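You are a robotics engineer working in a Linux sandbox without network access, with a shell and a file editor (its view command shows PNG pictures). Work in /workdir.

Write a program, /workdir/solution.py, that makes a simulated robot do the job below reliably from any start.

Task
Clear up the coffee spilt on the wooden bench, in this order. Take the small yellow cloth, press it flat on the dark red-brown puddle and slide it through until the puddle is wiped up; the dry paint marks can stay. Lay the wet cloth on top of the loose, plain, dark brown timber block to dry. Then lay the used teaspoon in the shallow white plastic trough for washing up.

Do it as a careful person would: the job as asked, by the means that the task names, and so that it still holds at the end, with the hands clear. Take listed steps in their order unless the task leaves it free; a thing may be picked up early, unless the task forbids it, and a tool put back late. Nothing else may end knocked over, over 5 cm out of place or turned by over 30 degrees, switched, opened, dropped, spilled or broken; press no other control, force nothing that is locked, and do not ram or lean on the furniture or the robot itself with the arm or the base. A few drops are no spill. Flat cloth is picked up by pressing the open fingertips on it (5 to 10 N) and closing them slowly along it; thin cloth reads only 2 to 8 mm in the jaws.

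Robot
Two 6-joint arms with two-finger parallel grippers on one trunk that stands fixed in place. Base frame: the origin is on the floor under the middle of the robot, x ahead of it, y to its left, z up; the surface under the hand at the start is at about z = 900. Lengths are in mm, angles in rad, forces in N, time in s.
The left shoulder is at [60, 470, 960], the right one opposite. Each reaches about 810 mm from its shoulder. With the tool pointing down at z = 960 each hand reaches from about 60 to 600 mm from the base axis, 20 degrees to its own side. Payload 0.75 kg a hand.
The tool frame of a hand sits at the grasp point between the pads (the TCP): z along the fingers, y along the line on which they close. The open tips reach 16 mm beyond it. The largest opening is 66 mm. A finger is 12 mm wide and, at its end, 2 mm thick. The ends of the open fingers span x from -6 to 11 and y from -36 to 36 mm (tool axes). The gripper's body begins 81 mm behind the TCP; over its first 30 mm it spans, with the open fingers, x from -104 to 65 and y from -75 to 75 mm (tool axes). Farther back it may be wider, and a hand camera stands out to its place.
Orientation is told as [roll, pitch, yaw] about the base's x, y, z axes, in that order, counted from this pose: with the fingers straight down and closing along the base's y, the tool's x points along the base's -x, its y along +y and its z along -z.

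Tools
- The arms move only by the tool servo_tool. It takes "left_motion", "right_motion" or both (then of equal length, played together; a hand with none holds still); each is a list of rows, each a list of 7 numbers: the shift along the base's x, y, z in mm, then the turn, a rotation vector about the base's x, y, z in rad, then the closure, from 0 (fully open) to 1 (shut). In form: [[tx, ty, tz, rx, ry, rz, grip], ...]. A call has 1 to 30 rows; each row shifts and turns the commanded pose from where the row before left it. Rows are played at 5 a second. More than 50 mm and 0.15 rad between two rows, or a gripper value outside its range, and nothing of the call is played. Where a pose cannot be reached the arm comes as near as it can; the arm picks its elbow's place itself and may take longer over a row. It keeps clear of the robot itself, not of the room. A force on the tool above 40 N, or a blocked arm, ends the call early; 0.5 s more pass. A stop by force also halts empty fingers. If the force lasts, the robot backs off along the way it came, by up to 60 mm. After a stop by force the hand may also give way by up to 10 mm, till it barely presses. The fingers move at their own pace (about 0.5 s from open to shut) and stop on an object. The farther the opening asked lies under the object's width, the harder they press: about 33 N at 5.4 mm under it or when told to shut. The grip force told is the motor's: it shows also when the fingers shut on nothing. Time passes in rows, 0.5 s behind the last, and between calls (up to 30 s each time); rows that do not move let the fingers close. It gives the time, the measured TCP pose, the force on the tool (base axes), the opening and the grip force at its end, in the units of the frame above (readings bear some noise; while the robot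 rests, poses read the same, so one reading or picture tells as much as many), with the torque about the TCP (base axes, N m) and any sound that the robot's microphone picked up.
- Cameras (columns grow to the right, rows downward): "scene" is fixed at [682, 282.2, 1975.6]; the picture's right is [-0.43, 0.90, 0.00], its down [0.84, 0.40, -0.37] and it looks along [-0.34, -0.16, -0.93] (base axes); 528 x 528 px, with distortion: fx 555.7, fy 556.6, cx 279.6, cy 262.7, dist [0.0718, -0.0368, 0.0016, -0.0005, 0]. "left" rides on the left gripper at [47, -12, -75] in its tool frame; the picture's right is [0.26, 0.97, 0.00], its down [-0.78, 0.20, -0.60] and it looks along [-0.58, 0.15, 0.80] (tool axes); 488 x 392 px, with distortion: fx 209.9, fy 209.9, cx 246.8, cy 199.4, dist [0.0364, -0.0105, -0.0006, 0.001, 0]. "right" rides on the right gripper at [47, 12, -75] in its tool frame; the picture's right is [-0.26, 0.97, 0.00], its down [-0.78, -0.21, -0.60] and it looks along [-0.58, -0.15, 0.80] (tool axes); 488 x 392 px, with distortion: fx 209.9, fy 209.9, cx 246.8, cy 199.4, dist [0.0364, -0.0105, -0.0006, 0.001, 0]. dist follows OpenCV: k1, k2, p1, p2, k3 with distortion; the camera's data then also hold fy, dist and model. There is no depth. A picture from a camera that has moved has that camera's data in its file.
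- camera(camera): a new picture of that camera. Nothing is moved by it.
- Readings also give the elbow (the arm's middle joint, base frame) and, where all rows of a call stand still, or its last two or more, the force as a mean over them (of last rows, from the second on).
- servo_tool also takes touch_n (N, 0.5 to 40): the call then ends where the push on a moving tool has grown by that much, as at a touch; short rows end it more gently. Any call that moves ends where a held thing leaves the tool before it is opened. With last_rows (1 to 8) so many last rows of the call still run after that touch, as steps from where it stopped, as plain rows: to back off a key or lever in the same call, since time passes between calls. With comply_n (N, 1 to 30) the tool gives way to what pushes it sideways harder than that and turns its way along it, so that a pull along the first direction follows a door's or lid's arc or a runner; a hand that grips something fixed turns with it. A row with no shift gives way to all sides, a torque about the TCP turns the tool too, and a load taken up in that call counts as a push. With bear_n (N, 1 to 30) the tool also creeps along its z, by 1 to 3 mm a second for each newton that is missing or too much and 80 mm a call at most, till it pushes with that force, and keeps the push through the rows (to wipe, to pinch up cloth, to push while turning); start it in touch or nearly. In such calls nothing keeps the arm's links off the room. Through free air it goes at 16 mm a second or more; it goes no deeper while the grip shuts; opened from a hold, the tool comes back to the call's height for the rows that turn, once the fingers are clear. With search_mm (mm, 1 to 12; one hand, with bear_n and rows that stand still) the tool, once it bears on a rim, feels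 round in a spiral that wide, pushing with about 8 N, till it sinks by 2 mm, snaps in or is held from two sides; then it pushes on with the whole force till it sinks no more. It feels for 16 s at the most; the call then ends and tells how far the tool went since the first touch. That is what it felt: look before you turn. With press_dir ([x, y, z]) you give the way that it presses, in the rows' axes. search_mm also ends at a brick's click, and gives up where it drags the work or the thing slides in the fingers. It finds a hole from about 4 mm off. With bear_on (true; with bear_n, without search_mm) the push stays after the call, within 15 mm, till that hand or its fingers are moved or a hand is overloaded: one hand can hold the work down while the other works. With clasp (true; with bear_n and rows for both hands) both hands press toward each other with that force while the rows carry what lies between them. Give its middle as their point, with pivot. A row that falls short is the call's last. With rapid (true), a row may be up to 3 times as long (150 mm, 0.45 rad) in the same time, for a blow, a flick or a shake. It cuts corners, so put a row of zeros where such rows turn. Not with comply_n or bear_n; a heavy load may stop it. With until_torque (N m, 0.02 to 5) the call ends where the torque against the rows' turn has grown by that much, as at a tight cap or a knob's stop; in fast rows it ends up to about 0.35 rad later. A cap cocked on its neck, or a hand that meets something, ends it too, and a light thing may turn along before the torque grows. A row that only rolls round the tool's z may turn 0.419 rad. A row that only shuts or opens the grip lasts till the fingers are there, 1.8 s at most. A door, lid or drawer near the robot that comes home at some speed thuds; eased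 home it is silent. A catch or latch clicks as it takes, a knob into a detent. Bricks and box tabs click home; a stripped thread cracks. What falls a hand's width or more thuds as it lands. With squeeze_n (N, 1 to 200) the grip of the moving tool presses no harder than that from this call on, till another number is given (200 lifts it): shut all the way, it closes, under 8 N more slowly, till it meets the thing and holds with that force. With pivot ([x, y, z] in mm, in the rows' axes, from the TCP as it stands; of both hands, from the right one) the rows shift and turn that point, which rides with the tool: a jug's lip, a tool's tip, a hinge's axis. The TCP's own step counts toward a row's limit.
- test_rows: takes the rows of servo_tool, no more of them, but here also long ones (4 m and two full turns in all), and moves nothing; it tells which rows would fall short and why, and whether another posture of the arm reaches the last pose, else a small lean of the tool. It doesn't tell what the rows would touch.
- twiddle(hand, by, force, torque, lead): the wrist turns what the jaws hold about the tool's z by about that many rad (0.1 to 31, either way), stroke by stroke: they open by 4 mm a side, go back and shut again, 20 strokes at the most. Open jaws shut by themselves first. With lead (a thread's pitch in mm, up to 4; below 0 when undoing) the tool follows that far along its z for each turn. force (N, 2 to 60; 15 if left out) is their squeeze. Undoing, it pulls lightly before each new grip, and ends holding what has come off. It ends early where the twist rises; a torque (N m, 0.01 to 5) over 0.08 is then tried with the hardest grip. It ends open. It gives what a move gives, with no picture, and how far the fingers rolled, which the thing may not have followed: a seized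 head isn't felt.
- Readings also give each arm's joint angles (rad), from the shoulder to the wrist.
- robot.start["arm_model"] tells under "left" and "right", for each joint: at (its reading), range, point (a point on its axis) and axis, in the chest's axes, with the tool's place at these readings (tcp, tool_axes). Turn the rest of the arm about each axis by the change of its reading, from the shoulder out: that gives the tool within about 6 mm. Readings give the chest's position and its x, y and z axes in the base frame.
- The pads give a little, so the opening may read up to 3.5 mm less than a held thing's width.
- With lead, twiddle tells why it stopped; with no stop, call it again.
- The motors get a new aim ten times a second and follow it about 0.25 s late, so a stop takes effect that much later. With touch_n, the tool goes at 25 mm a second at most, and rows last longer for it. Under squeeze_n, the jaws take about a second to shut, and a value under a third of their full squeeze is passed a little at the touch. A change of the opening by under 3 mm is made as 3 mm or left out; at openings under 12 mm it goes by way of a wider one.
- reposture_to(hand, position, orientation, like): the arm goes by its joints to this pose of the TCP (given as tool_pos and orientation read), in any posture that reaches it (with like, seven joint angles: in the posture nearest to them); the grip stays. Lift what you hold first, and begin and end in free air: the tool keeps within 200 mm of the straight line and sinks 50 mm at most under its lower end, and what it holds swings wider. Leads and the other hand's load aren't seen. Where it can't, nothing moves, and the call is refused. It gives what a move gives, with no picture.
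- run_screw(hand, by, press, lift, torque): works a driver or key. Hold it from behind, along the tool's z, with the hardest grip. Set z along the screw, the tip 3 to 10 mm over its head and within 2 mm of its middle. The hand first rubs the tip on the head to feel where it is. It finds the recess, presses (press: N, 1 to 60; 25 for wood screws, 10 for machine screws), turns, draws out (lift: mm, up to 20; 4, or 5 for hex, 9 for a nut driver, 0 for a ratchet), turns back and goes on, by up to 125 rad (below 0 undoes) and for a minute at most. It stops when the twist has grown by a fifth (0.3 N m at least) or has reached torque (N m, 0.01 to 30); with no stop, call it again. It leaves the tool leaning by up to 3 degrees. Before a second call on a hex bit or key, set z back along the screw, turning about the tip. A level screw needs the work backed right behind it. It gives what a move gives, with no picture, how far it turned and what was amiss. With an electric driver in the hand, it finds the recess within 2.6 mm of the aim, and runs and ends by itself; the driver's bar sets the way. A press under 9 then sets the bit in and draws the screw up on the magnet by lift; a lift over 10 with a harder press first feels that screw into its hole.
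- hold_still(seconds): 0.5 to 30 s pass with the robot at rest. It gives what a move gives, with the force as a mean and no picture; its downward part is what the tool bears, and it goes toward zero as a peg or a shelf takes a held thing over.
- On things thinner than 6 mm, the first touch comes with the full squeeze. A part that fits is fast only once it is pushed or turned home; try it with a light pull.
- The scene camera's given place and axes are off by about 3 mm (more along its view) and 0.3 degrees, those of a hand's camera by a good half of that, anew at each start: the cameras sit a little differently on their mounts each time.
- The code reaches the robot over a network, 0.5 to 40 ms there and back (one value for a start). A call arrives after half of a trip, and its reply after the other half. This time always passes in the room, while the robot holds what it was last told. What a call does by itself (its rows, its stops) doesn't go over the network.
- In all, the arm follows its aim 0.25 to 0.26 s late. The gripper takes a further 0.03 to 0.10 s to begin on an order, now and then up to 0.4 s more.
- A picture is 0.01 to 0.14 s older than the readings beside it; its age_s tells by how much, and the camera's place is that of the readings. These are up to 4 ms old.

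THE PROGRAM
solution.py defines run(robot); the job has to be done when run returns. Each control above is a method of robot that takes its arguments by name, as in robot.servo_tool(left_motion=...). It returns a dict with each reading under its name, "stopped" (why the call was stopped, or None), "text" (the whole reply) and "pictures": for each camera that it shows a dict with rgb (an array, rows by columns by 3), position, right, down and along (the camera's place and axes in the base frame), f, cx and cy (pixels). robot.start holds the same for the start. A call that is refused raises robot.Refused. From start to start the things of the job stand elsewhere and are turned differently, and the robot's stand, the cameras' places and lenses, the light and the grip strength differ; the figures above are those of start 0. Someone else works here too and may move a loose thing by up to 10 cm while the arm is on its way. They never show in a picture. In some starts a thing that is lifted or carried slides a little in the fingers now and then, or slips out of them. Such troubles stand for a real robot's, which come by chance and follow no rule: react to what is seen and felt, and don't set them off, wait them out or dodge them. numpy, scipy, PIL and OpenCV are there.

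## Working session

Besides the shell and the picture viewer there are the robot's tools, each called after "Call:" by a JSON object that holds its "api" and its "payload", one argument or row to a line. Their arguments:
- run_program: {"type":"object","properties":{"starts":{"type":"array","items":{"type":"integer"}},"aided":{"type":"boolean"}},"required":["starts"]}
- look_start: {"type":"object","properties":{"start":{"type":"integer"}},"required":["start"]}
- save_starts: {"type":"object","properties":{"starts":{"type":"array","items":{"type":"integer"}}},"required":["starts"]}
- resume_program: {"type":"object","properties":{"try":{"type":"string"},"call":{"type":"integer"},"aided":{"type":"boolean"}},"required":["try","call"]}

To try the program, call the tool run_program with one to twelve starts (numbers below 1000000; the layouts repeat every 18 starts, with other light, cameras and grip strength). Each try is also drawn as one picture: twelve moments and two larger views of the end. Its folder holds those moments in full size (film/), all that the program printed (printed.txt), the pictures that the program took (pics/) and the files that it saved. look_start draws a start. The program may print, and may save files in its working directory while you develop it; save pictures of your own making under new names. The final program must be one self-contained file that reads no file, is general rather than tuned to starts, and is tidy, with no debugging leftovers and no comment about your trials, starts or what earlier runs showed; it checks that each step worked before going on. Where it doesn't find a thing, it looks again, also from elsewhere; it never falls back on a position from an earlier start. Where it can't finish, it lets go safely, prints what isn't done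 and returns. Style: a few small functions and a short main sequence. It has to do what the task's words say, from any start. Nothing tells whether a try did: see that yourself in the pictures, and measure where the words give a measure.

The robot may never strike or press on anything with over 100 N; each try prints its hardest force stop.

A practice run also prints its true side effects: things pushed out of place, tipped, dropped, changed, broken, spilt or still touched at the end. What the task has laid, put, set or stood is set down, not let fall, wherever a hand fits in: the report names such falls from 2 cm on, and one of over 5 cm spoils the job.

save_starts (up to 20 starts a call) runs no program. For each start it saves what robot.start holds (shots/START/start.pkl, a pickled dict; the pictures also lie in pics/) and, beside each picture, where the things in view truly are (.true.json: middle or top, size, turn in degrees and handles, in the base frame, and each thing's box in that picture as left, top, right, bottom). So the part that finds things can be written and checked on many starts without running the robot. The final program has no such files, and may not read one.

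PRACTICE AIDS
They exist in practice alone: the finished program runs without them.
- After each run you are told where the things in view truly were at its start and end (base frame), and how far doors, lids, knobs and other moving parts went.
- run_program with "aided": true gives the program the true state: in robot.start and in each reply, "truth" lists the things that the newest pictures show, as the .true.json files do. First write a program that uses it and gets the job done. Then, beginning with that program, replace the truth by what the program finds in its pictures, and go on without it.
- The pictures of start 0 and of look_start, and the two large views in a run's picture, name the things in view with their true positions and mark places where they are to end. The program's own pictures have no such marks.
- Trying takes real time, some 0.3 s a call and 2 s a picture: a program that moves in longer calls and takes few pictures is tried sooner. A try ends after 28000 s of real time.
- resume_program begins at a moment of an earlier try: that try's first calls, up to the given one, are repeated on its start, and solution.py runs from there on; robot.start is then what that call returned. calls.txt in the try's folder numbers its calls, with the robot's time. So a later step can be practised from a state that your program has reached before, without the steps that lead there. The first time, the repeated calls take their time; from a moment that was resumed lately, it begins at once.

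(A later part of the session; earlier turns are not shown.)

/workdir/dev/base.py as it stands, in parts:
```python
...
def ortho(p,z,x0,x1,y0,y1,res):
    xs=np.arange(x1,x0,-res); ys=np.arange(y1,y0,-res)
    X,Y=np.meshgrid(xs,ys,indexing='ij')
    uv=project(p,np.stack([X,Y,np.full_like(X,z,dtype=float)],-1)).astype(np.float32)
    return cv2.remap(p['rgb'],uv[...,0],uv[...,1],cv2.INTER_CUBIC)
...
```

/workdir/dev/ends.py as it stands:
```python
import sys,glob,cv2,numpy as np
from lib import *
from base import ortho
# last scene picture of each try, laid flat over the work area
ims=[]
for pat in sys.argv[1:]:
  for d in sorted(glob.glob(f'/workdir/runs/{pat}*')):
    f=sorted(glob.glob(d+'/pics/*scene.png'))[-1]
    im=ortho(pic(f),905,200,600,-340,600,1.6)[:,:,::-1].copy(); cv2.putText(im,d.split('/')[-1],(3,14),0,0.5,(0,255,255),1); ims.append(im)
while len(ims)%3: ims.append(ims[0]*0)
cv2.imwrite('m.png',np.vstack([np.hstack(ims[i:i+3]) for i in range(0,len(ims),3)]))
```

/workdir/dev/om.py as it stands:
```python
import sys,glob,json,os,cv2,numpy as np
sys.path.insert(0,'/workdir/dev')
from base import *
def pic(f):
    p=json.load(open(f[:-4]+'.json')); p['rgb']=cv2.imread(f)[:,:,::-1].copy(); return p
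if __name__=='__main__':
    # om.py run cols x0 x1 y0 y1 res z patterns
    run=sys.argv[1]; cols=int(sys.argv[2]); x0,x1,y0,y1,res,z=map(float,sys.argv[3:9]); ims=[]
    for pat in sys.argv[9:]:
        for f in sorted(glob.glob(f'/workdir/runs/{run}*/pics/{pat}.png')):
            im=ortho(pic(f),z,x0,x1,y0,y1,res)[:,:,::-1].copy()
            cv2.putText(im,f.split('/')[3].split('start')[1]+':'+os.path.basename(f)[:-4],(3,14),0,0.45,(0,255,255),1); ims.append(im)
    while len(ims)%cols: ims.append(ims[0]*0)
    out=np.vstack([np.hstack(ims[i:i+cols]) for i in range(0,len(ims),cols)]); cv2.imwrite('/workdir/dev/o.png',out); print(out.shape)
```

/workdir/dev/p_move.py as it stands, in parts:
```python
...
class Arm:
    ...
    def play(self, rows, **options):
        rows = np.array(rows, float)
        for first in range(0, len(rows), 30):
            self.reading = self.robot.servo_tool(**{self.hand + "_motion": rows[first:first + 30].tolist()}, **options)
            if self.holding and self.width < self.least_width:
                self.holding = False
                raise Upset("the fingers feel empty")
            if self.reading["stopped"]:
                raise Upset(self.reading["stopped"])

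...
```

```bash
cd /workdir/dev; grep -B5 -A14 -e UPSET ../runs/033*/log.txt | cut -c9-190; cmp ../solution.py final_v2.py; diff ../solution.py final_v2.py
```

```text
033_start110/log.txt-11 l t28 16 d [0 0 0] -> [703 203 907] [  0 -45 -54] F [16 -2 10] w 65.8 g 0.1 bear_n=6 
033_start110/log.txt-12 l t30 6 d [0 0 0] -> [703 202 907] [  0 -45 -54] F [20 -3 12] w 65.8 g 0.1 bear_n=6 
033_start110/log.txt-13 PIC 4 left ['look', 'take_cloth', 'g']
033_start110/log.txt-   SAW see_cloth_close [722. 170.] 0° h0 a9112 0.47
033_start110/log.txt-14 l t34 12 d [0 0 0] -> [701 199 907] [  0 -45 -54] F [22 -5  4] w 10.9 g 0.0 bear_n=6 STOP stopped in row 10 (left hand): the held thing left the tool; the com
033_start110/log.txt:!! UPSET stopped in row 10 (left hand): the held thing left the tool; the commanded pose is now the measured one
033_start110/log.txt-15 l t39 12 d [0 0 0] -> [704 199 907] [  1 -47 -55] F [ 5  2 10] w 3.5 g 33.8 bear_n=6 
033_start110/log.txt-16 l t41 6 d [-9 12 50] -> [693 210 913] [ -2 -44 -53] F [10 -2 -7] w 3.5 g 32.8 
033_start110/log.txt-17 l t42 4 d [-27  36  87] -> [ 672  244 1009] [  1 -44 -55] F [30 -7  3] w 3.5 g 33.0 
033_start110/log.txt-== wipe
033_start110/log.txt-18 l t44 8 d [-199  -91  -22] -> [ 462  167 1010] [  1  -1 -39] F [-19  16 -11] w 3.5 g 33.1 
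033_start110/log.txt-19 l t45 1 d [  4  -4 -25] -> [466 161 988] [  0   0 -37] F [-10   6   0] w 3.5 g 33.0 
033_start110/log.txt-20 l t47 6 d [-28  23 -72] -> [436 183 907] [  0   1 -37] F [ 17 -13   6] w 3.5 g 33.3 
033_start110/log.txt-21 l t50 16 d [0 0 0] -> [436 183 905] [  0   0 -37] F [11 -8 10] w 3.5 g 32.8 bear_n=5 
033_start110/log.txt-22 l t54 16 d [0 0 0] -> [436 183 905] [  0   0 -37] F [11 -7 11] w 3.5 g 33.2 bear_n=5 
033_start110/log.txt-23 l t56 6 d [0 0 0] -> [436 183 905] [  0   0 -37] F [ 8 -8 10] w 3.5 g 32.6 bear_n=4 
033_start110/log.txt-24 l t59 12 d [-88  67   0] -> [354 246 903] [  0  -1 -37] F [ 15 -12  10] w 3.5 g 33.0 bear_n=4 
033_start110/log.txt-25 l t61 6 d [ 0  0 82] -> [347 250 969] [  0   2 -37] F [  1   1 -10] w 3.5 g 32.7 
033_start110/log.txt-26 l t62 2 d [ 6 -4 16] -> [353 246 985] [  0  -1 -37] F [ 1  0 -8] w 3.5 g 32.6 
033_start110/log.txt-27 l t63 5 d [121 -72   0] -> [473 173 994] [  0  -2 -37] F [-20  14  -9] w 3.5 g 32.6 

033_start15/log.txt-12 l t33 6 d [0 0 0] -> [697 141 905] [  0 -45 -44] F [ 2  1 12] w 66.0 g 0.0 bear_n=6 
033_start15/log.txt-13 PIC 4 left ['look', 'take_cloth', 'g']
033_start15/log.txt-      TRUE cloth [722, 122, 903] 908.0 0.27 spread 4 low 901
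033_start15/log.txt-   SAW see_cloth_close [724. 124.] 0° h0 a9108 0.50
033_start15/log.txt-14 l t35 12 d [0 0 0] -> [698 139 905] [  1 -46 -44] F [-4  2  0] w 31.0 g 0.0 bear_n=6 STOP stopped in row 6 (left hand): the held thing left the tool; the comma
033_start15/log.txt:!! UPSET stopped in row 6 (left hand): the held thing left the tool; the commanded pose is now the measured one
033_start15/log.txt-15 l t41 12 d [0 0 0] -> [699 134 905] [  2 -48 -45] F [-3  1 10] w 4.0 g 23.6 bear_n=6 
033_start15/log.txt-16 l t42 6 d [-11  10  50] -> [686 147 909] [  0 -45 -44] F [ 30 -13  -3] w 4.0 g 24.6 
033_start15/log.txt-17 l t44 4 d [-33  30  91] -> [ 660  177 1006] [  0 -44 -43] F [ 29 -11   4] w 4.0 g 24.0 
033_start15/log.txt-== wipe
033_start15/log.txt-18 l t46 9 d [-237 -108  -19] -> [ 414   81 1011] [  2  -5 -74] F [-19  19 -10] w 4.0 g 23.9 
033_start15/log.txt-19 l t47 1 d [  2  -4 -26] -> [416  79 990] [  2  -3 -74] F [ 4 -6  8] w 4.0 g 23.8 
033_start15/log.txt-20 l t48 6 d [ -9  32 -74] -> [402 105 905] [ -1   1 -74] F [ 16 -20   7] w 4.0 g 23.8 
033_start15/log.txt-21 l t49 1 d [ 3  6 11] -> [405 112 907] [ -1   1 -74] F [ 17 -19   0] w 4.0 g 23.8 
033_start15/log.txt-22 l t53 16 d [0 0 0] -> [406 113 904] [  0   0 -74] F [  8 -10  10] w 4.0 g 24.2 bear_n=5 
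033_start15/log.txt-23 l t57 16 d [0 0 0] -> [406 113 904] [  0  -1 -74] F [ 7 -9 12] w 4.0 g 23.9 bear_n=5 
033_start15/log.txt-24 l t58 6 d [0 0 0] -> [406 113 904] [  0  -1 -74] F [ 7 -9 12] w 4.0 g 23.5 bear_n=4 
033_start15/log.txt-25 l t61 12 d [-31 106   0] -> [376 212 903] [  1  -1 -74] F [ 13 -16  10] w 4.0 g 24.4 bear_n=4 
033_start15/log.txt-26 l t63 6 d [ 0  0 82] -> [373 220 967] [ -1   1 -74] F [ -2   1 -10] w 4.0 g 24.2 
033_start15/log.txt-27 l t64 2 d [ 2 -7 18] -> [377 215 984] [  1  -1 -74] F [  1   1 -10] w 4.0 g 24.3 
../solution.py final_v2.py differ: byte 14137, line 351
351,352c351,352
<     def stretch(self, tip, angles):
<         return distance(tip + tool_axes(angles) @ (WRIST - FINGERTIP), self.shoulder)
---
>     def reaches(self, tip, angles):
>         return distance(tip + tool_axes(angles) @ (WRIST - FINGERTIP), self.shoulder) <= WRIST_REACH
355,364c355
<         leans = np.arange(0, MOST_LEAN, 0.02)
<         return next((lean for lean in leans if self.stretch(tip, leaning(lean, yaw)) <= WRIST_REACH), np.inf)
< 
<     def eased(self, tip, angles):
<         """The angles tilted outward till the elbow stays bent: a straight arm takes its own friction for a load."""
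<         tilt = Rotation.from_rotvec([*(0.02 * heading(self.outward(tip) - np.pi / 2)), 0])
<         for _ in range(15):
<             if self.stretch(tip, angles) > WRIST_REACH - 10:
<                 angles = (tilt * Rotation.from_euler("xyz", angles)).as_euler("xyz")
<         return angles
---
>         return next((lean for lean in np.arange(0, MOST_LEAN, 0.02) if self.reaches(tip, leaning(lean, yaw))), np.inf)
412,413d402
<         if tip[2] > BENCH_Z + CLEAR_HEIGHT:
<             angles = self.eased(tip, angles)
```

Call:
{"api": "run_program", "payload": {
  "starts": [200,201,202,203,204,205,206,207,208],
  "aided": false
}}

```text
start 200: the program ran to its end; ended at 310 s after 144 calls; force stops 0; side effects: none; picture: runs/034_start200/film.png
truly, at the start (base frame, mm): tack cloth middle [721.0, 172.0, 902.0], its own corners [[766.0, 214.0, 901.0], [762.0, 216.0, 902.0], [762.0, 213.0, 903.0], [765.0, 212.0, 904.0]], 28% lying open; dark timber offcut middle [356.0, 473.0, 922.0], turned 120.0 degrees; teaspoon middle [274.0, 135.0, 907.0], turned 171.0 degrees; paste trough top [331.0, -68.0, 904.0], turned 170.0 degrees
truly, at the end (base frame, mm): tack cloth middle [357.0, 474.0, 954.0], its own corners [[348.0, 465.0, 946.0], [374.0, 491.0, 948.0], [364.0, 488.0, 945.0], [384.0, 499.0, 941.0]], 20% lying open; dark timber offcut middle [356.0, 473.0, 922.0], turned 120.0 degrees; teaspoon middle [322.0, -73.0, 911.0], turned -10.0 degrees; paste trough top [331.0, -69.0, 904.0], turned 170.0 degrees; cordless heat gun middle [579.0, 780.0, 932.0], turned 90.0 degrees; cordless heat gun trigger middle [570.0, 740.0, 932.0], slid to -0.0 (shut 0.0, open 9.0); tool battery middle [701.0, 725.0, 932.0], turned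 90.0 degrees; work glove middle [680.0, -824.0, 923.0]; work glove middle [670.0, -880.0, 938.0]
truly, parts that move: cordless heat gun trigger slides from 0 (shut) to 9 (open) mm: -0 at the start, -0 to -0 on the way, -0 at the end; left brass screw slides from 0 (shut) to 25 (open) mm: 0 at the start, 0 to 0 on the way, 0 at the end; second brass screw slides from 0 (shut) to 25 (open) mm: 0 at the start, 0 to 0 on the way, 0 at the end; third brass screw slides from 0 (shut) to 25 (open) mm: 0 at the start, 0 to 0 on the way, 0 at the end; green cordless driver chuck turns from 0 (shut) to 360 (open) degrees: 0 at the start, 0 to 0 on the way, 0 at the end; battery release latch turns from 0 (shut) to 13 (open) degrees: -0 at the start, -0 to -0 on the way, -0 at the end; green cordless driver trigger slides from 0 (shut) to 9 (open) mm: -0 at the start, -0 to -0 on the way, -0 at the end; battery release latch turns from 0 (shut) to 13 (open) degrees: -0 at the start, -0 to -0 on the way, -0 at the end

start 201: the program ran to its end; ended at 306 s after 149 calls; force stops 0; side effects: none; picture: runs/034_start201/film.png
truly, at the start (base frame, mm): tack cloth middle [721.0, 172.0, 902.0], its own corners [[766.0, 214.0, 901.0], [762.0, 216.0, 902.0], [762.0, 213.0, 903.0], [765.0, 212.0, 904.0]], 28% lying open; dark timber offcut middle [421.0, 456.0, 922.0], turned -57.0 degrees; teaspoon middle [292.0, 176.0, 907.0], turned 115.0 degrees; paste trough top [285.0, -128.0, 904.0], turned -84.0 degrees; paste trough middle [285.0, -128.0, 925.0], turned -84.0 degrees; cordless heat gun middle [579.0, 780.0, 932.0], turned 90.0 degrees; cordless heat gun trigger middle [570.0, 740.0, 932.0], slid to -0.0 (shut 0.0, open 9.0)
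truly, at the end (base frame, mm): tack cloth middle [419.0, 464.0, 952.0], its own corners [[443.0, 462.0, 945.0], [441.0, 490.0, 946.0], [455.0, 496.0, 938.0], [460.0, 489.0, 940.0]], 21% lying open; dark timber offcut middle [421.0, 456.0, 922.0], turned -57.0 degrees; teaspoon middle [281.0, -154.0, 911.0], turned 98.0 degrees; paste trough top [285.0, -128.0, 904.0], turned -84.0 degrees; cordless heat gun middle [579.0, 780.0, 932.0], turned 90.0 degrees; work glove middle [680.0, -824.0, 923.0]; work glove middle [670.0, -880.0, 938.0]
truly, parts that move: cordless heat gun trigger slides from 0 (shut) to 9 (open) mm: -0 at the start, -0 to -0 on the way, -0 at the end; left brass screw slides from 0 (shut) to 25 (open) mm: 0 at the start, 0 to 0 on the way, 0 at the end; second brass screw slides from 0 (shut) to 25 (open) mm: 0 at the start, 0 to 0 on the way, 0 at the end; third brass screw slides from 0 (shut) to 25 (open) mm: 0 at the start, 0 to 0 on the way, 0 at the end; green cordless driver chuck turns from 0 (shut) to 360 (open) degrees: 0 at the start, 0 to 0 on the way, 0 at the end; battery release latch turns from 0 (shut) to 13 (open) degrees: -0 at the start, -0 to -0 on the way, -0 at the end; green cordless driver trigger slides from 0 (shut) to 9 (open) mm: -0 at the start, -0 to -0 on the way, -0 at the end; green cordless driver direction switch turns from -12 (shut) to 12 (open) degrees: -12 at the start, -12 to -12 on the way, -12 at the end

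start 202: the program ran to its end; ended at 368 s after 167 calls; force stops 0; side effects: none; picture: runs/034_start202/film.png
truly, at the start (base frame, mm): tack cloth middle [721.0, 121.0, 902.0], its own corners [[766.0, 164.0, 901.0], [762.0, 165.0, 902.0], [762.0, 163.0, 903.0], [765.0, 161.0, 904.0]], 28% lying open; dark timber offcut middle [343.0, 436.0, 922.0], turned -64.0 degrees; teaspoon middle [275.0, 180.0, 907.0], turned 53.0 degrees; paste trough top [316.0, -146.0, 904.0], turned 178.0 degrees; paste trough middle [316.0, -146.0, 925.0], turned 178.0 degrees; green cordless driver chuck middle [540.0, -26.0, 932.0], turned to 0.0 degrees (shut 0.0, open 360.0); green cordless driver middle [604.0, -128.0, 932.0], turned 90.0 degrees; green cordless driver trigger middle [595.0, -120.0, 932.0], slid to -0.0 (shut 0.0, open 9.0)
truly, at the end (base frame, mm): tack cloth middle [365.0, 413.0, 953.0], its own corners [[416.0, 405.0, 939.0], [414.0, 408.0, 943.0], [339.0, 401.0, 945.0], [370.0, 445.0, 950.0]], 30% lying open; dark timber offcut middle [343.0, 436.0, 922.0], turned -64.0 degrees; teaspoon middle [300.0, -152.0, 911.0], turned -1.0 degrees; paste trough top [316.0, -146.0, 904.0], turned 178.0 degrees; cordless heat gun middle [579.0, 730.0, 932.0], turned 90.0 degrees
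truly, parts that move: green cordless driver chuck turns from 0 (shut) to 360 (open) degrees: 0 at the start, 0 to 0 on the way, 0 at the end; green cordless driver trigger slides from 0 (shut) to 9 (open) mm: -0 at the start, -0 to -0 on the way, -0 at the end; second brass screw slides from 0 (shut) to 25 (open) mm: 0 at the start, 0 to 0 on the way, 0 at the end; left brass screw slides from 0 (shut) to 25 (open) mm: 0 at the start, 0 to 0 on the way, 0 at the end; third brass screw slides from 0 (shut) to 25 (open) mm: 0 at the start, 0 to 0 on the way, 0 at the end; battery release latch turns from 0 (shut) to 13 (open) degrees: -0 at the start, -0 to -0 on the way, -0 at the end

start 203: the program ran to its end; ended at 241 s after 112 calls; force stops 0; side effects: none; picture: runs/034_start203/film.png
truly, at the start (base frame, mm): tack cloth middle [721.0, 121.0, 902.0], its own corners [[766.0, 164.0, 901.0], [762.0, 165.0, 902.0], [762.0, 163.0, 903.0], [765.0, 161.0, 904.0]], 28% lying open; dark timber offcut middle [451.0, 357.0, 922.0], turned 149.0 degrees; teaspoon middle [388.0, -11.0, 907.0], turned 171.0 degrees; paste trough top [359.0, -217.0, 904.0], turned 18.0 degrees; paste trough middle [359.0, -217.0, 925.0], turned 18.0 degrees; green cordless driver chuck middle [540.0, -26.0, 932.0], turned to 0.0 degrees (shut 0.0, open 360.0); green cordless driver middle [604.0, -128.0, 932.0], turned 90.0 degrees; green cordless driver trigger middle [595.0, -120.0, 932.0], slid to -0.0 (shut 0.0, open 9.0)
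truly, at the end (base frame, mm): tack cloth middle [458.0, 365.0, 949.0], its own corners [[466.0, 358.0, 945.0], [459.0, 367.0, 946.0], [471.0, 395.0, 930.0], [487.0, 405.0, 933.0]], 23% lying open; dark timber offcut middle [451.0, 357.0, 922.0], turned 149.0 degrees; teaspoon middle [360.0, -225.0, 911.0], turned -165.0 degrees; paste trough top [359.0, -217.0, 904.0], turned 18.0 degrees; cordless heat gun middle [579.0, 730.0, 932.0], turned 90.0 degrees; tool battery middle [702.0, 675.0, 932.0], turned 90.0 degrees
truly, parts that move: green cordless driver chuck turns from 0 (shut) to 360 (open) degrees: 0 at the start, 0 to 0 on the way, 0 at the end; green cordless driver trigger slides from 0 (shut) to 9 (open) mm: -0 at the start, -0 to -0 on the way, -0 at the end; left brass screw slides from 0 (shut) to 25 (open) mm: 0 at the start, 0 to 0 on the way, 0 at the end; second brass screw slides from 0 (shut) to 25 (open) mm: 0 at the start, 0 to 0 on the way, 0 at the end; third brass screw slides from 0 (shut) to 25 (open) mm: 0 at the start, 0 to 0 on the way, 0 at the end; battery release latch turns from 0 (shut) to 13 (open) degrees: -0 at the start, -0 to -0 on the way, -0 at the end; green cordless driver direction switch turns from -12 (shut) to 12 (open) degrees: -12 at the start, -12 to -12 on the way, -12 at the end; battery release latch turns from 0 (shut) to 13 (open) degrees: -0 at the start, -0 to -0 on the way, -0 at the end

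start 204: the program ran to its end; ended at 228 s after 109 calls; force stops 0; side effects: none; picture: runs/034_start204/film.png
truly, at the start (base frame, mm): tack cloth middle [721.0, 121.0, 902.0], its own corners [[766.0, 164.0, 901.0], [762.0, 165.0, 902.0], [762.0, 163.0, 903.0], [765.0, 161.0, 904.0]], 28% lying open; dark timber offcut middle [480.0, 447.0, 922.0], turned 53.0 degrees; teaspoon middle [255.0, 1.0, 907.0], turned -70.0 degrees; paste trough top [310.0, -192.0, 904.0], turned 180.0 degrees; paste trough middle [310.0, -192.0, 925.0], turned 180.0 degrees; green cordless driver chuck middle [540.0, -26.0, 932.0], turned to 0.0 degrees (shut 0.0, open 360.0); green cordless driver middle [604.0, -128.0, 932.0], turned 90.0 degrees; green cordless driver trigger middle [595.0, -120.0, 932.0], slid to -0.0 (shut 0.0, open 9.0)
truly, at the end (base frame, mm): tack cloth middle [489.0, 444.0, 950.0], its own corners [[448.0, 471.0, 938.0], [445.0, 468.0, 937.0], [451.0, 480.0, 950.0], [459.0, 480.0, 951.0]], 25% lying open; dark timber offcut middle [480.0, 447.0, 922.0], turned 53.0 degrees; teaspoon middle [303.0, -194.0, 911.0], turned -178.0 degrees; paste trough top [310.0, -192.0, 904.0], turned 180.0 degrees; cordless heat gun middle [579.0, 730.0, 932.0], turned 90.0 degrees; cordless heat gun trigger middle [570.0, 690.0, 932.0], slid to -0.0 (shut 0.0, open 9.0); paint tin lid middle [560.0, 935.0, 1010.0], turned -90.0 degrees; sage paint tin middle [560.0, 935.0, 953.0], turned -90.0 degrees; tool battery middle [702.0, 675.0, 932.0], turned 90.0 degrees
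truly, parts that move: green cordless driver chuck turns from 0 (shut) to 360 (open) degrees: 0 at the start, 0 to 0 on the way, 0 at the end; green cordless driver trigger slides from 0 (shut) to 9 (open) mm: -0 at the start, -0 to -0 on the way, -0 at the end; cordless heat gun trigger slides from 0 (shut) to 9 (open) mm: -0 at the start, -0 to -0 on the way, -0 at the end; left brass screw slides from 0 (shut) to 25 (open) mm: 0 at the start, 0 to 0 on the way, 0 at the end; second brass screw slides from 0 (shut) to 25 (open) mm: 0 at the start, 0 to 0 on the way, 0 at the end; third brass screw slides from 0 (shut) to 25 (open) mm: 0 at the start, 0 to 0 on the way, 0 at the end; battery release latch turns from 0 (shut) to 13 (open) degrees: -0 at the start, -0 to -0 on the way, -0 at the end; green cordless driver direction switch turns from -12 (shut) to 12 (open) degrees: -12 at the start, -12 to -12 on the way, -12 at the end

start 205: the program ran to its end; ended at 242 s after 116 calls; force stops 0; side effects: none; picture: runs/034_start205/film.png
truly, at the start (base frame, mm): tack cloth middle [721.0, 121.0, 902.0], its own corners [[766.0, 164.0, 901.0], [762.0, 165.0, 902.0], [762.0, 163.0, 903.0], [765.0, 161.0, 904.0]], 28% lying open; dark timber offcut middle [498.0, 428.0, 922.0], turned 32.0 degrees; teaspoon middle [399.0, -35.0, 907.0], turned 49.0 degrees; paste trough top [344.0, -253.0, 904.0], turned -135.0 degrees; paste trough middle [344.0, -253.0, 925.0], turned -135.0 degrees; green cordless driver chuck middle [540.0, -26.0, 932.0], turned to 0.0 degrees (shut 0.0, open 360.0); green cordless driver middle [604.0, -128.0, 932.0], turned 90.0 degrees; green cordless driver trigger middle [595.0, -120.0, 932.0], slid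 to -0.0 (shut 0.0, open 9.0)
truly, at the end (base frame, mm): tack cloth middle [495.0, 420.0, 955.0], its own corners [[482.0, 418.0, 946.0], [509.0, 416.0, 947.0], [493.0, 421.0, 946.0], [493.0, 429.0, 946.0]], 18% lying open; dark timber offcut middle [498.0, 428.0, 922.0], turned 32.0 degrees; teaspoon middle [334.0, -271.0, 911.0], turned 56.0 degrees; paste trough top [344.0, -253.0, 904.0], turned -135.0 degrees; cordless heat gun middle [579.0, 730.0, 932.0], turned 90.0 degrees; cordless heat gun trigger middle [570.0, 690.0, 932.0], slid to -0.0 (shut 0.0, open 9.0); tool battery middle [702.0, 675.0, 932.0], turned 90.0 degrees; cordless sander middle [326.0, 1100.0, 969.0], turned 180.0 degrees
truly, parts that move: green cordless driver chuck turns from 0 (shut) to 360 (open) degrees: 0 at the start, 0 to 0 on the way, 0 at the end; green cordless driver trigger slides from 0 (shut) to 9 (open) mm: -0 at the start, -0 to -0 on the way, -0 at the end; cordless heat gun trigger slides from 0 (shut) to 9 (open) mm: -0 at the start, -0 to -0 on the way, -0 at the end; left brass screw slides from 0 (shut) to 25 (open) mm: 0 at the start, 0 to 0 on the way, 0 at the end; second brass screw slides from 0 (shut) to 25 (open) mm: 0 at the start, 0 to 0 on the way, 0 at the end; third brass screw slides from 0 (shut) to 25 (open) mm: 0 at the start, 0 to 0 on the way, 0 at the end; battery release latch turns from 0 (shut) to 13 (open) degrees: -0 at the start, -0 to -0 on the way, -0 at the end; battery release latch turns from 0 (shut) to 13 (open) degrees: -0 at the start, -0 to -0 on the way, -0 at the end

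start 206: the program ran to its end; ended at 596 s after 266 calls; force stops 1, the hardest at 40 N; side effects: none; picture: runs/034_start206/film.png
truly, at the start (base frame, mm): tack cloth middle [721.0, 121.0, 902.0], its own corners [[766.0, 164.0, 901.0], [762.0, 165.0, 902.0], [762.0, 163.0, 903.0], [765.0, 161.0, 904.0]], 28% lying open; dark timber offcut middle [287.0, 285.0, 922.0], turned -161.0 degrees; teaspoon middle [275.0, 83.0, 907.0], turned -11.0 degrees; paste trough top [348.0, -79.0, 904.0], turned 84.0 degrees; paste trough middle [348.0, -79.0, 925.0], turned 84.0 degrees; green cordless driver chuck middle [540.0, -26.0, 932.0], turned to 0.0 degrees (shut 0.0, open 360.0); green cordless driver middle [604.0, -128.0, 932.0], turned 90.0 degrees; green cordless driver trigger middle [595.0, -120.0, 932.0], slid to -0.0 (shut 0.0, open 9.0)
truly, at the end (base frame, mm): tack cloth middle [275.0, 280.0, 954.0], its own corners [[291.0, 275.0, 946.0], [277.0, 288.0, 945.0], [279.0, 285.0, 946.0], [267.0, 321.0, 946.0]], 19% lying open; dark timber offcut middle [287.0, 285.0, 922.0], turned -161.0 degrees; teaspoon middle [368.0, -125.0, 911.0], turned -112.0 degrees; paste trough top [370.0, -117.0, 904.0], turned 68.0 degrees; cordless heat gun middle [579.0, 730.0, 932.0], turned 90.0 degrees; cordless heat gun trigger middle [570.0, 690.0, 932.0], slid to -0.0 (shut 0.0, open 9.0)
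truly, parts that move: green cordless driver chuck turns from 0 (shut) to 360 (open) degrees: 0 at the start, 0 to 0 on the way, 0 at the end; green cordless driver trigger slides from 0 (shut) to 9 (open) mm: -0 at the start, -0 to -0 on the way, -0 at the end; cordless heat gun trigger slides from 0 (shut) to 9 (open) mm: -0 at the start, -0 to -0 on the way, -0 at the end; second brass screw slides from 0 (shut) to 25 (open) mm: 0 at the start, 0 to 0 on the way, 0 at the end; left brass screw slides from 0 (shut) to 25 (open) mm: 0 at the start, 0 to 0 on the way, 0 at the end; third brass screw slides from 0 (shut) to 25 (open) mm: 0 at the start, 0 to 0 on the way, 0 at the end; battery release latch turns from 0 (shut) to 13 (open) degrees: -0 at the start, -0 to -0 on the way, -0 at the end; battery release latch turns from 0 (shut) to 13 (open) degrees: -0 at the start, -0 to -0 on the way, -0 at the end

start 207: the program ran to its end; ended at 240 s after 114 calls; force stops 0; side effects: none; picture: runs/034_start207/film.png
truly, at the start (base frame, mm): tack cloth middle [721.0, 172.0, 902.0], its own corners [[766.0, 214.0, 901.0], [762.0, 216.0, 902.0], [762.0, 213.0, 903.0], [765.0, 212.0, 904.0]], 28% lying open; dark timber offcut middle [391.0, 347.0, 922.0], turned -179.0 degrees; teaspoon middle [274.0, 81.0, 907.0], turned 17.0 degrees; paste trough top [354.0, -137.0, 904.0], turned 177.0 degrees; paste trough middle [354.0, -137.0, 925.0], turned 177.0 degrees; green cordless driver chuck middle [540.0, 25.0, 932.0], turned to 0.0 degrees (shut 0.0, open 360.0); green cordless driver middle [604.0, -78.0, 932.0], turned 90.0 degrees; green cordless driver trigger middle [595.0, -70.0, 932.0], slid to -0.0 (shut 0.0, open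 9.0)
truly, at the end (base frame, mm): tack cloth middle [395.0, 344.0, 954.0], its own corners [[406.0, 347.0, 948.0], [391.0, 342.0, 948.0], [394.0, 364.0, 947.0], [395.0, 375.0, 945.0]], 21% lying open; dark timber offcut middle [391.0, 347.0, 922.0], turned -179.0 degrees; teaspoon middle [337.0, -143.0, 911.0], turned 20.0 degrees; paste trough top [354.0, -137.0, 904.0], turned 177.0 degrees; cordless heat gun middle [579.0, 780.0, 932.0], turned 90.0 degrees; cordless heat gun trigger middle [570.0, 740.0, 932.0], slid to -0.0 (shut 0.0, open 9.0); sage paint tin middle [560.0, 985.0, 953.0], turned -90.0 degrees; tool battery middle [701.0, 725.0, 932.0], turned 90.0 degrees; work glove middle [670.0, -880.0, 938.0]
truly, parts that move: green cordless driver chuck turns from 0 (shut) to 360 (open) degrees: 0 at the start, 0 to 0 on the way, 0 at the end; green cordless driver trigger slides from 0 (shut) to 9 (open) mm: -0 at the start, -0 to -0 on the way, -0 at the end; cordless heat gun trigger slides from 0 (shut) to 9 (open) mm: -0 at the start, -0 to -0 on the way, -0 at the end; left brass screw slides from 0 (shut) to 25 (open) mm: 0 at the start, 0 to 0 on the way, 0 at the end; second brass screw slides from 0 (shut) to 25 (open) mm: 0 at the start, 0 to 0 on the way, 0 at the end; third brass screw slides from 0 (shut) to 25 (open) mm: 0 at the start, 0 to 0 on the way, 0 at the end; battery release latch turns from 0 (shut) to 13 (open) degrees: -0 at the start, -0 to -0 on the way, -0 at the end; battery release latch turns from 0 (shut) to 13 (open) degrees: -0 at the start, -0 to -0 on the way, -0 at the end

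start 208: the program ran to its end; ended at 312 s after 142 calls; force stops 0; side effects: none; picture: runs/034_start208/film.png
truly, at the start (base frame, mm): tack cloth middle [721.0, 121.0, 902.0], its own corners [[766.0, 164.0, 901.0], [762.0, 165.0, 902.0], [762.0, 163.0, 903.0], [765.0, 161.0, 904.0]], 28% lying open; dark timber offcut middle [498.0, 351.0, 922.0], turned 90.0 degrees; teaspoon middle [269.0, 110.0, 907.0], turned -26.0 degrees; paste trough top [288.0, -193.0, 904.0], turned 80.0 degrees; paste trough middle [288.0, -193.0, 925.0], turned 80.0 degrees; green cordless driver chuck middle [540.0, -26.0, 932.0], turned to 0.0 degrees (shut 0.0, open 360.0); green cordless driver middle [604.0, -128.0, 932.0], turned 90.0 degrees; green cordless driver trigger middle [595.0, -120.0, 932.0], slid to -0.0 (shut 0.0, open 9.0)
truly, at the end (base frame, mm): tack cloth middle [485.0, 353.0, 953.0], its own corners [[509.0, 368.0, 946.0], [504.0, 358.0, 947.0], [531.0, 363.0, 946.0], [538.0, 346.0, 945.0]], 20% lying open; dark timber offcut middle [498.0, 351.0, 922.0], turned 90.0 degrees; teaspoon middle [292.0, -199.0, 911.0], turned -118.0 degrees; paste trough top [287.0, -193.0, 904.0], turned 80.0 degrees; cordless heat gun middle [579.0, 730.0, 932.0], turned 90.0 degrees
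truly, parts that move: green cordless driver chuck turns from 0 (shut) to 360 (open) degrees: 0 at the start, 0 to 0 on the way, 0 at the end; green cordless driver trigger slides from 0 (shut) to 9 (open) mm: -0 at the start, -0 to -0 on the way, -0 at the end; left brass screw slides from 0 (shut) to 25 (open) mm: 0 at the start, 0 to 0 on the way, 0 at the end; second brass screw slides from 0 (shut) to 25 (open) mm: 0 at the start, 0 to 0 on the way, 0 at the end; third brass screw slides from 0 (shut) to 25 (open) mm: 0 at the start, 0 to 0 on the way, 0 at the end; rusty screw slides from 0 (shut) to 25 (open) mm: 25 at the start, 25 to 25 on the way, 25 at the end; battery release latch turns from 0 (shut) to 13 (open) degrees: -0 at the start, -0 to -0 on the way, -0 at the end; battery release latch turns from 0 (shut) to 13 (open) degrees: -0 at the start, -0 to -0 on the way, -0 at the end
```

```bash
cd /workdir/dev; cp ../solution.py final_v3.py; python3 ends.py 034; cat ../runs/034*/printed.txt
```

```text
(no output)
```

View /workdir/dev/m.png

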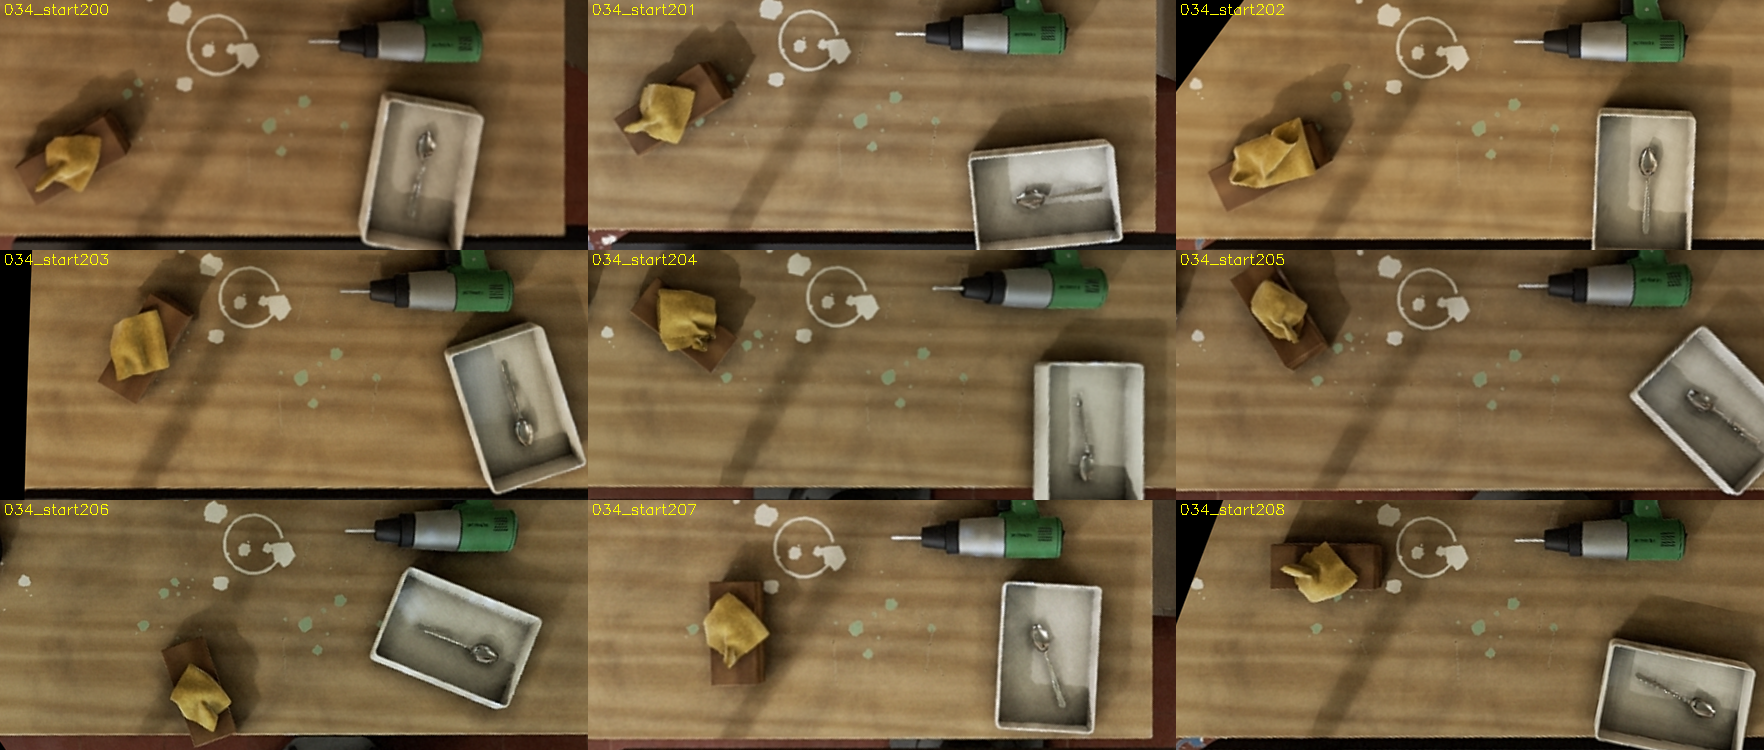

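View /workdir/runs/034_start206/film.png

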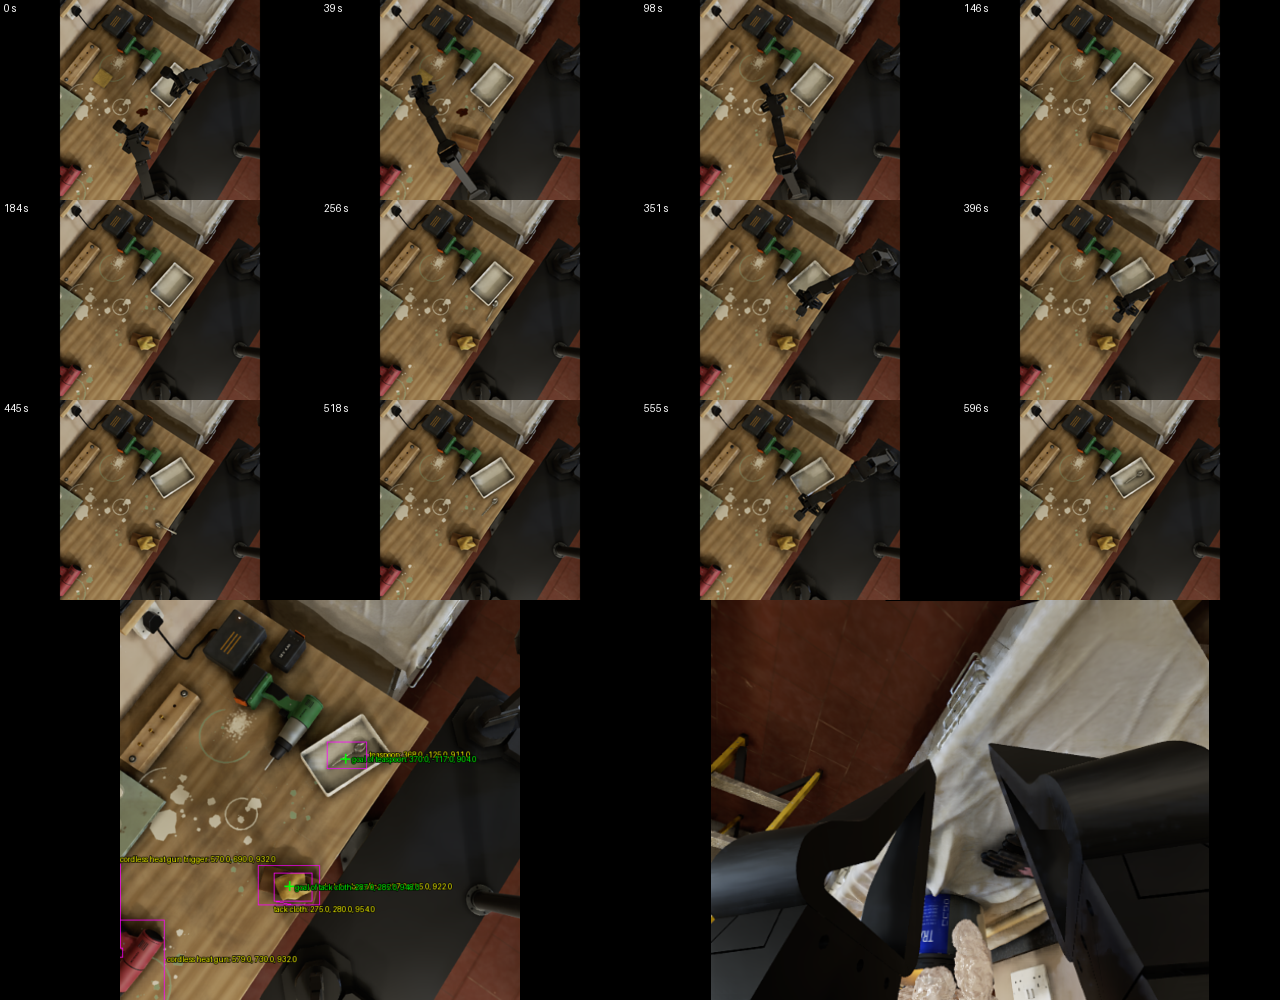

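```bash
cd /workdir/dev; cat lib.py | head -40; cat sp.py; ls ../runs/034_start206/pics/*.png | xargs -n1 basename | tr '\n' ' '; sed -n 70,270p ../runs/034_start206/calls.txt | sed 's/servo_tool/S/;s/ s / /' | paste - - - - - - - -
```

```text
import sys,glob,json,os,time
from om import pic
from base import load,truth
DEBUG={}
exec(open('/workdir/dev/p_head.py').read()+open('/workdir/dev/p_see.py').read())
np.set_printoptions(precision=2,suppress=True,linewidth=200)
NAMES={'tack cloth':'cloth','dark timber offcut':'block','teaspoon':'spoon','paste trough':'trough'}
def runpics(run,cam=None):
    for d in sorted(glob.glob(f'/workdir/runs/{run}*')):
        if not os.path.exists(d+'/pics.json'): continue
        known={}
        files=[f for f in sorted(glob.glob(d+'/pics/*.png')) if not os.path.basename(f).startswith('000')]
        for e,f in zip(json.load(open(d+'/pics.json')),files):
            e['n']=int(os.path.basename(f)[:3])
            now={NAMES[t['name']]:{'centre':t.get('top'),**t} for t in e.get('truth') or [] if t['name'] in NAMES and ('centre' in t or 'top' in t) and 'moves' not in t}
            known.update(now)
            if os.path.exists(f) and (cam is None or e['camera'] in cam): yield d.split('/')[-1],e['n'],f,dict(known),e
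def show(m,k=255,off=0): return cv2.applyColorMap(np.clip(off+m*k,0,255).astype(np.uint8),cv2.COLORMAP_TURBO)[::-1,::-1]
def flat(p,h=0): return cv2.remap(p['rgb'],project(p,np.dstack([GRID,np.full(GRID.shape[:2],BENCH_Z+h)])),None,cv2.INTER_LINEAR)[::-1,::-1,::-1]
class Fake:
    def __init__(s,p,name): s.start={'pictures':{name:p}}
def with_wood(p,p0=None): return {**p,'wood':Camera(Fake(p0 or p,'c'),'c').wood}
_w={}
def rpic(f):
    f0=os.path.dirname(f)+'/000_'+f.split('_')[-1]
    if not os.path.exists(f0): f0=f
    if f0 not in _w: _w[f0]=with_wood(pic(f0))['wood']
    return {**pic(f),'wood':_w[f0]}
FIND={'block':(see_block,180),'trough':(see_trough,180),'spoon':(see_spoon,360),'cloth':(see_cloth,90),'puddle':(see_puddle,360)}
_bp=best_pose
def best_pose(rate,least,turn):
    fp=[0,None]
    def r2(*a):
        s,f=rate(*a)
        if DEBUG.get('true') is not None:
            m=np.where(distance(GRID,DEBUG['true'][:2])>130,s,0); 
            if m.max()>fp[0]: fp[:]=[float(m.max()),GRID[np.unravel_index(m.argmax(),m.shape)]]
        return s,f
    r=_bp(r2,least,turn); DEBUG['fp']=fp; return r
import sys,glob,cv2,numpy as np
from lib import *
from base import ortho
# sp.py cols run_start:PICINDEX[@x,y,z] ... by the PIC number of the log
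cols=int(sys.argv[1]); ims=[]
for a in sys.argv[2:]:
    spec,_,at=a.partition('@'); run,n=spec.split(':'); r,s=run.split('_')
    f=[f for f in sorted(glob.glob(f'/workdir/runs/{int(r):03d}_start{s}/pics/*.png')) if '/000_' not in f][int(n)-1]
    if at:
        x,y,z=map(float,at.split(',')); im=ortho(pic(f),900+z,x-125,x+125,y-156,y+156,1.0)[:,:,::-1].copy()
    else: im=cv2.resize(cv2.imread(f),(312,250),interpolation=cv2.INTER_AREA)
    cv2.putText(im,spec,(3,14),0,0.45,(0,255,255),1); ims.append(im)
while len(ims)%cols: ims.append(ims[0]*0)
cv2.imwrite('m.png',np.vstack([np.hstack(ims[i:i+cols]) for i in range(0,len(ims),cols)]))
000_left.png 000_right.png 000_scene.png 004_scene.png 005_scene.png 006_scene.png 017_left.png 028_left.png 081_scene.png 082_scene.png 084_left.png 100_scene.png 101_scene.png 102_scene.png 103_scene.png 104_scene.png 108_left.png 112_left.png 140_scene.png 141_scene.png 142_scene.png 143_scene.png 146_right.png 151_right.png 178_scene.png 179_scene.png 180_scene.png 183_right.png 190_right.png 195_scene.png 196_scene.png 197_scene.png 200_right.png 204_right.png 232_scene.png 233_scene.png 234_scene.png 237_left.png 241_left.png 266_scene.png 267_scene.png 268_scene.png 269_scene.png 272_right.png 276_right.png 288_right.png 304_scene.png 305_scene.png 70 165.4 S	71 167.1 S	72 167.8 S	73 168.6 S	74 169.3 S	75 172.1 S	76 173.8 S	77 177.3 S
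78 177.3 camera	79 179.1 camera	80 179.2 camera	81 179.8 camera	82 183.8 camera	83 190.4 S	84 195.1 S	85 195.1 camera
86 199.8 S	87 201.7 S	88 202.6 S	89 202.6 camera	90 207.3 S	91 208.0 S	92 211.8 S	93 215.5 S
94 217.2 S	95 218.9 S	96 219.7 S	97 221.6 S	98 222.5 S	99 225.6 S	100 226.3 S	101 227.5 S
102 231.2 S	103 234.9 S	104 238.6 S	105 240.4 S	106 241.1 S	107 241.8 S	108 243.9 S	109 245.7 S
110 246.6 S	111 247.5 S	112 252.6 S	113 252.6 camera	114 254.2 camera	115 255.9 camera	116 260.2 camera	117 264.9 S
118 270.2 S	119 270.2 camera	120 274.8 S	121 276.3 S	122 277.3 S	123 277.3 camera	124 282.0 S	125 282.7 S
126 286.4 S	127 290.1 S	128 291.9 S	129 293.2 S	130 293.9 S	131 296.6 S	132 297.7 S	133 298.6 S
134 300.1 S	135 301.0 S	136 304.7 S	137 308.4 S	138 312.2 S	139 313.9 S	140 314.6 S	141 315.3 S
142 318.1 S	143 319.8 S	144 320.7 S	145 321.7 S	146 327.2 S	147 327.2 camera	148 329.0 camera	149 332.9 camera
150 337.9 S	151 343.4 S	152 343.4 camera	153 348.4 S	154 350.0 S	155 350.9 S	156 351.6 S	157 352.3 S
158 352.3 camera	159 357.6 S	160 359.7 S	161 360.6 S	162 366.3 S	163 366.3 camera	164 368.3 camera	165 372.1 camera
166 377.7 S	167 383.2 S	168 383.2 camera	169 388.1 S	170 389.6 S	171 390.5 S	172 390.5 camera	173 396.1 S
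174 396.8 S	175 400.6 S	176 404.3 S	177 406.0 S	178 407.7 S	179 408.5 S	180 410.4 S	181 412.3 S
182 413.2 S	183 413.9 S	184 415.2 S	185 416.2 S	186 419.9 S	187 423.6 S	188 427.3 S	189 429.1 S
190 429.8 S	191 433.2 S	192 434.9 S	193 435.8 S	194 436.7 S	195 442.5 S	196 443.4 S	197 443.4 camera
198 444.7 camera	199 449.2 camera	200 455.0 S	201 459.3 S	202 459.3 camera	203 464.6 S	204 467.2 S	205 468.1 S
206 468.1 camera	207 473.2 S	208 476.9 S	209 480.6 S	210 482.4 S	211 483.7 S	212 484.4 S	213 486.5 S
214 490.3 S	215 491.5 S	216 492.2 S	217 492.9 S	218 496.6 S	219 500.4 S	220 504.1 S	221 505.8 S
222 506.5 S	223 507.2 S	224 508.0 S	225 510.1 S	226 511.8 S	227 512.9 S	228 518.1 S	229 518.1 camera
230 519.7 camera	231 521.2 camera	232 525.4 camera	233 529.9 S	234 535.3 S	235 535.3 camera	236 540.3 S	237 541.4 S
238 542.3 S	239 542.3 camera	240 547.3 S	241 548.0 S	242 551.7 S	243 555.5 S	244 557.2 S	245 558.3 S
246 559.0 S	247 561.0 S	248 562.1 S	249 564.2 S	250 564.2 camera	251 567.1 S	252 568.5 S	253 569.2 S
254 572.9 S	255 576.6 S	256 580.4 S	257 582.1 S	258 582.8 S	259 583.5 S	260 584.3 S	261 586.8 S
262 588.5 S	263 589.6 S	264 594.2 S	265 594.2 camera	266 595.7 camera			
```

```bash
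cd /workdir/dev; cat > seq.py <<'EOF'
import sys,glob,cv2,numpy as np
from lib import *
from base import ortho
d=glob.glob('/workdir/runs/%s*'%sys.argv[1])[0]; ims=[]
for n in sys.argv[2:]:
    f=glob.glob(d+'/pics/%03d_*.png'%int(n))[0]
    im=ortho(pic(f),905,170,520,-260,330,1.25)[:,:,::-1].copy() if 'scene' in f else cv2.resize(cv2.imread(f),(349,280))
    im=cv2.copyMakeBorder(im,0,max(0,280-im.shape[0]),0,max(0,472-im.shape[1]),0)[:280,:472].copy()
    cv2.putText(im,f.split('/')[-1],(3,14),0,0.5,(0,255,255),1); ims.append(im)
while len(ims)%4: ims.append(ims[0]*0)
cv2.imwrite('m.png',np.vstack([np.hstack(ims[i:i+4]) for i in range(0,len(ims),4)]))
EOF
python3 seq.py 034_start206 104 143 146 151 180 183 190 197 200 204 234 269 272 276 288 305
```

```text
(no output)
```

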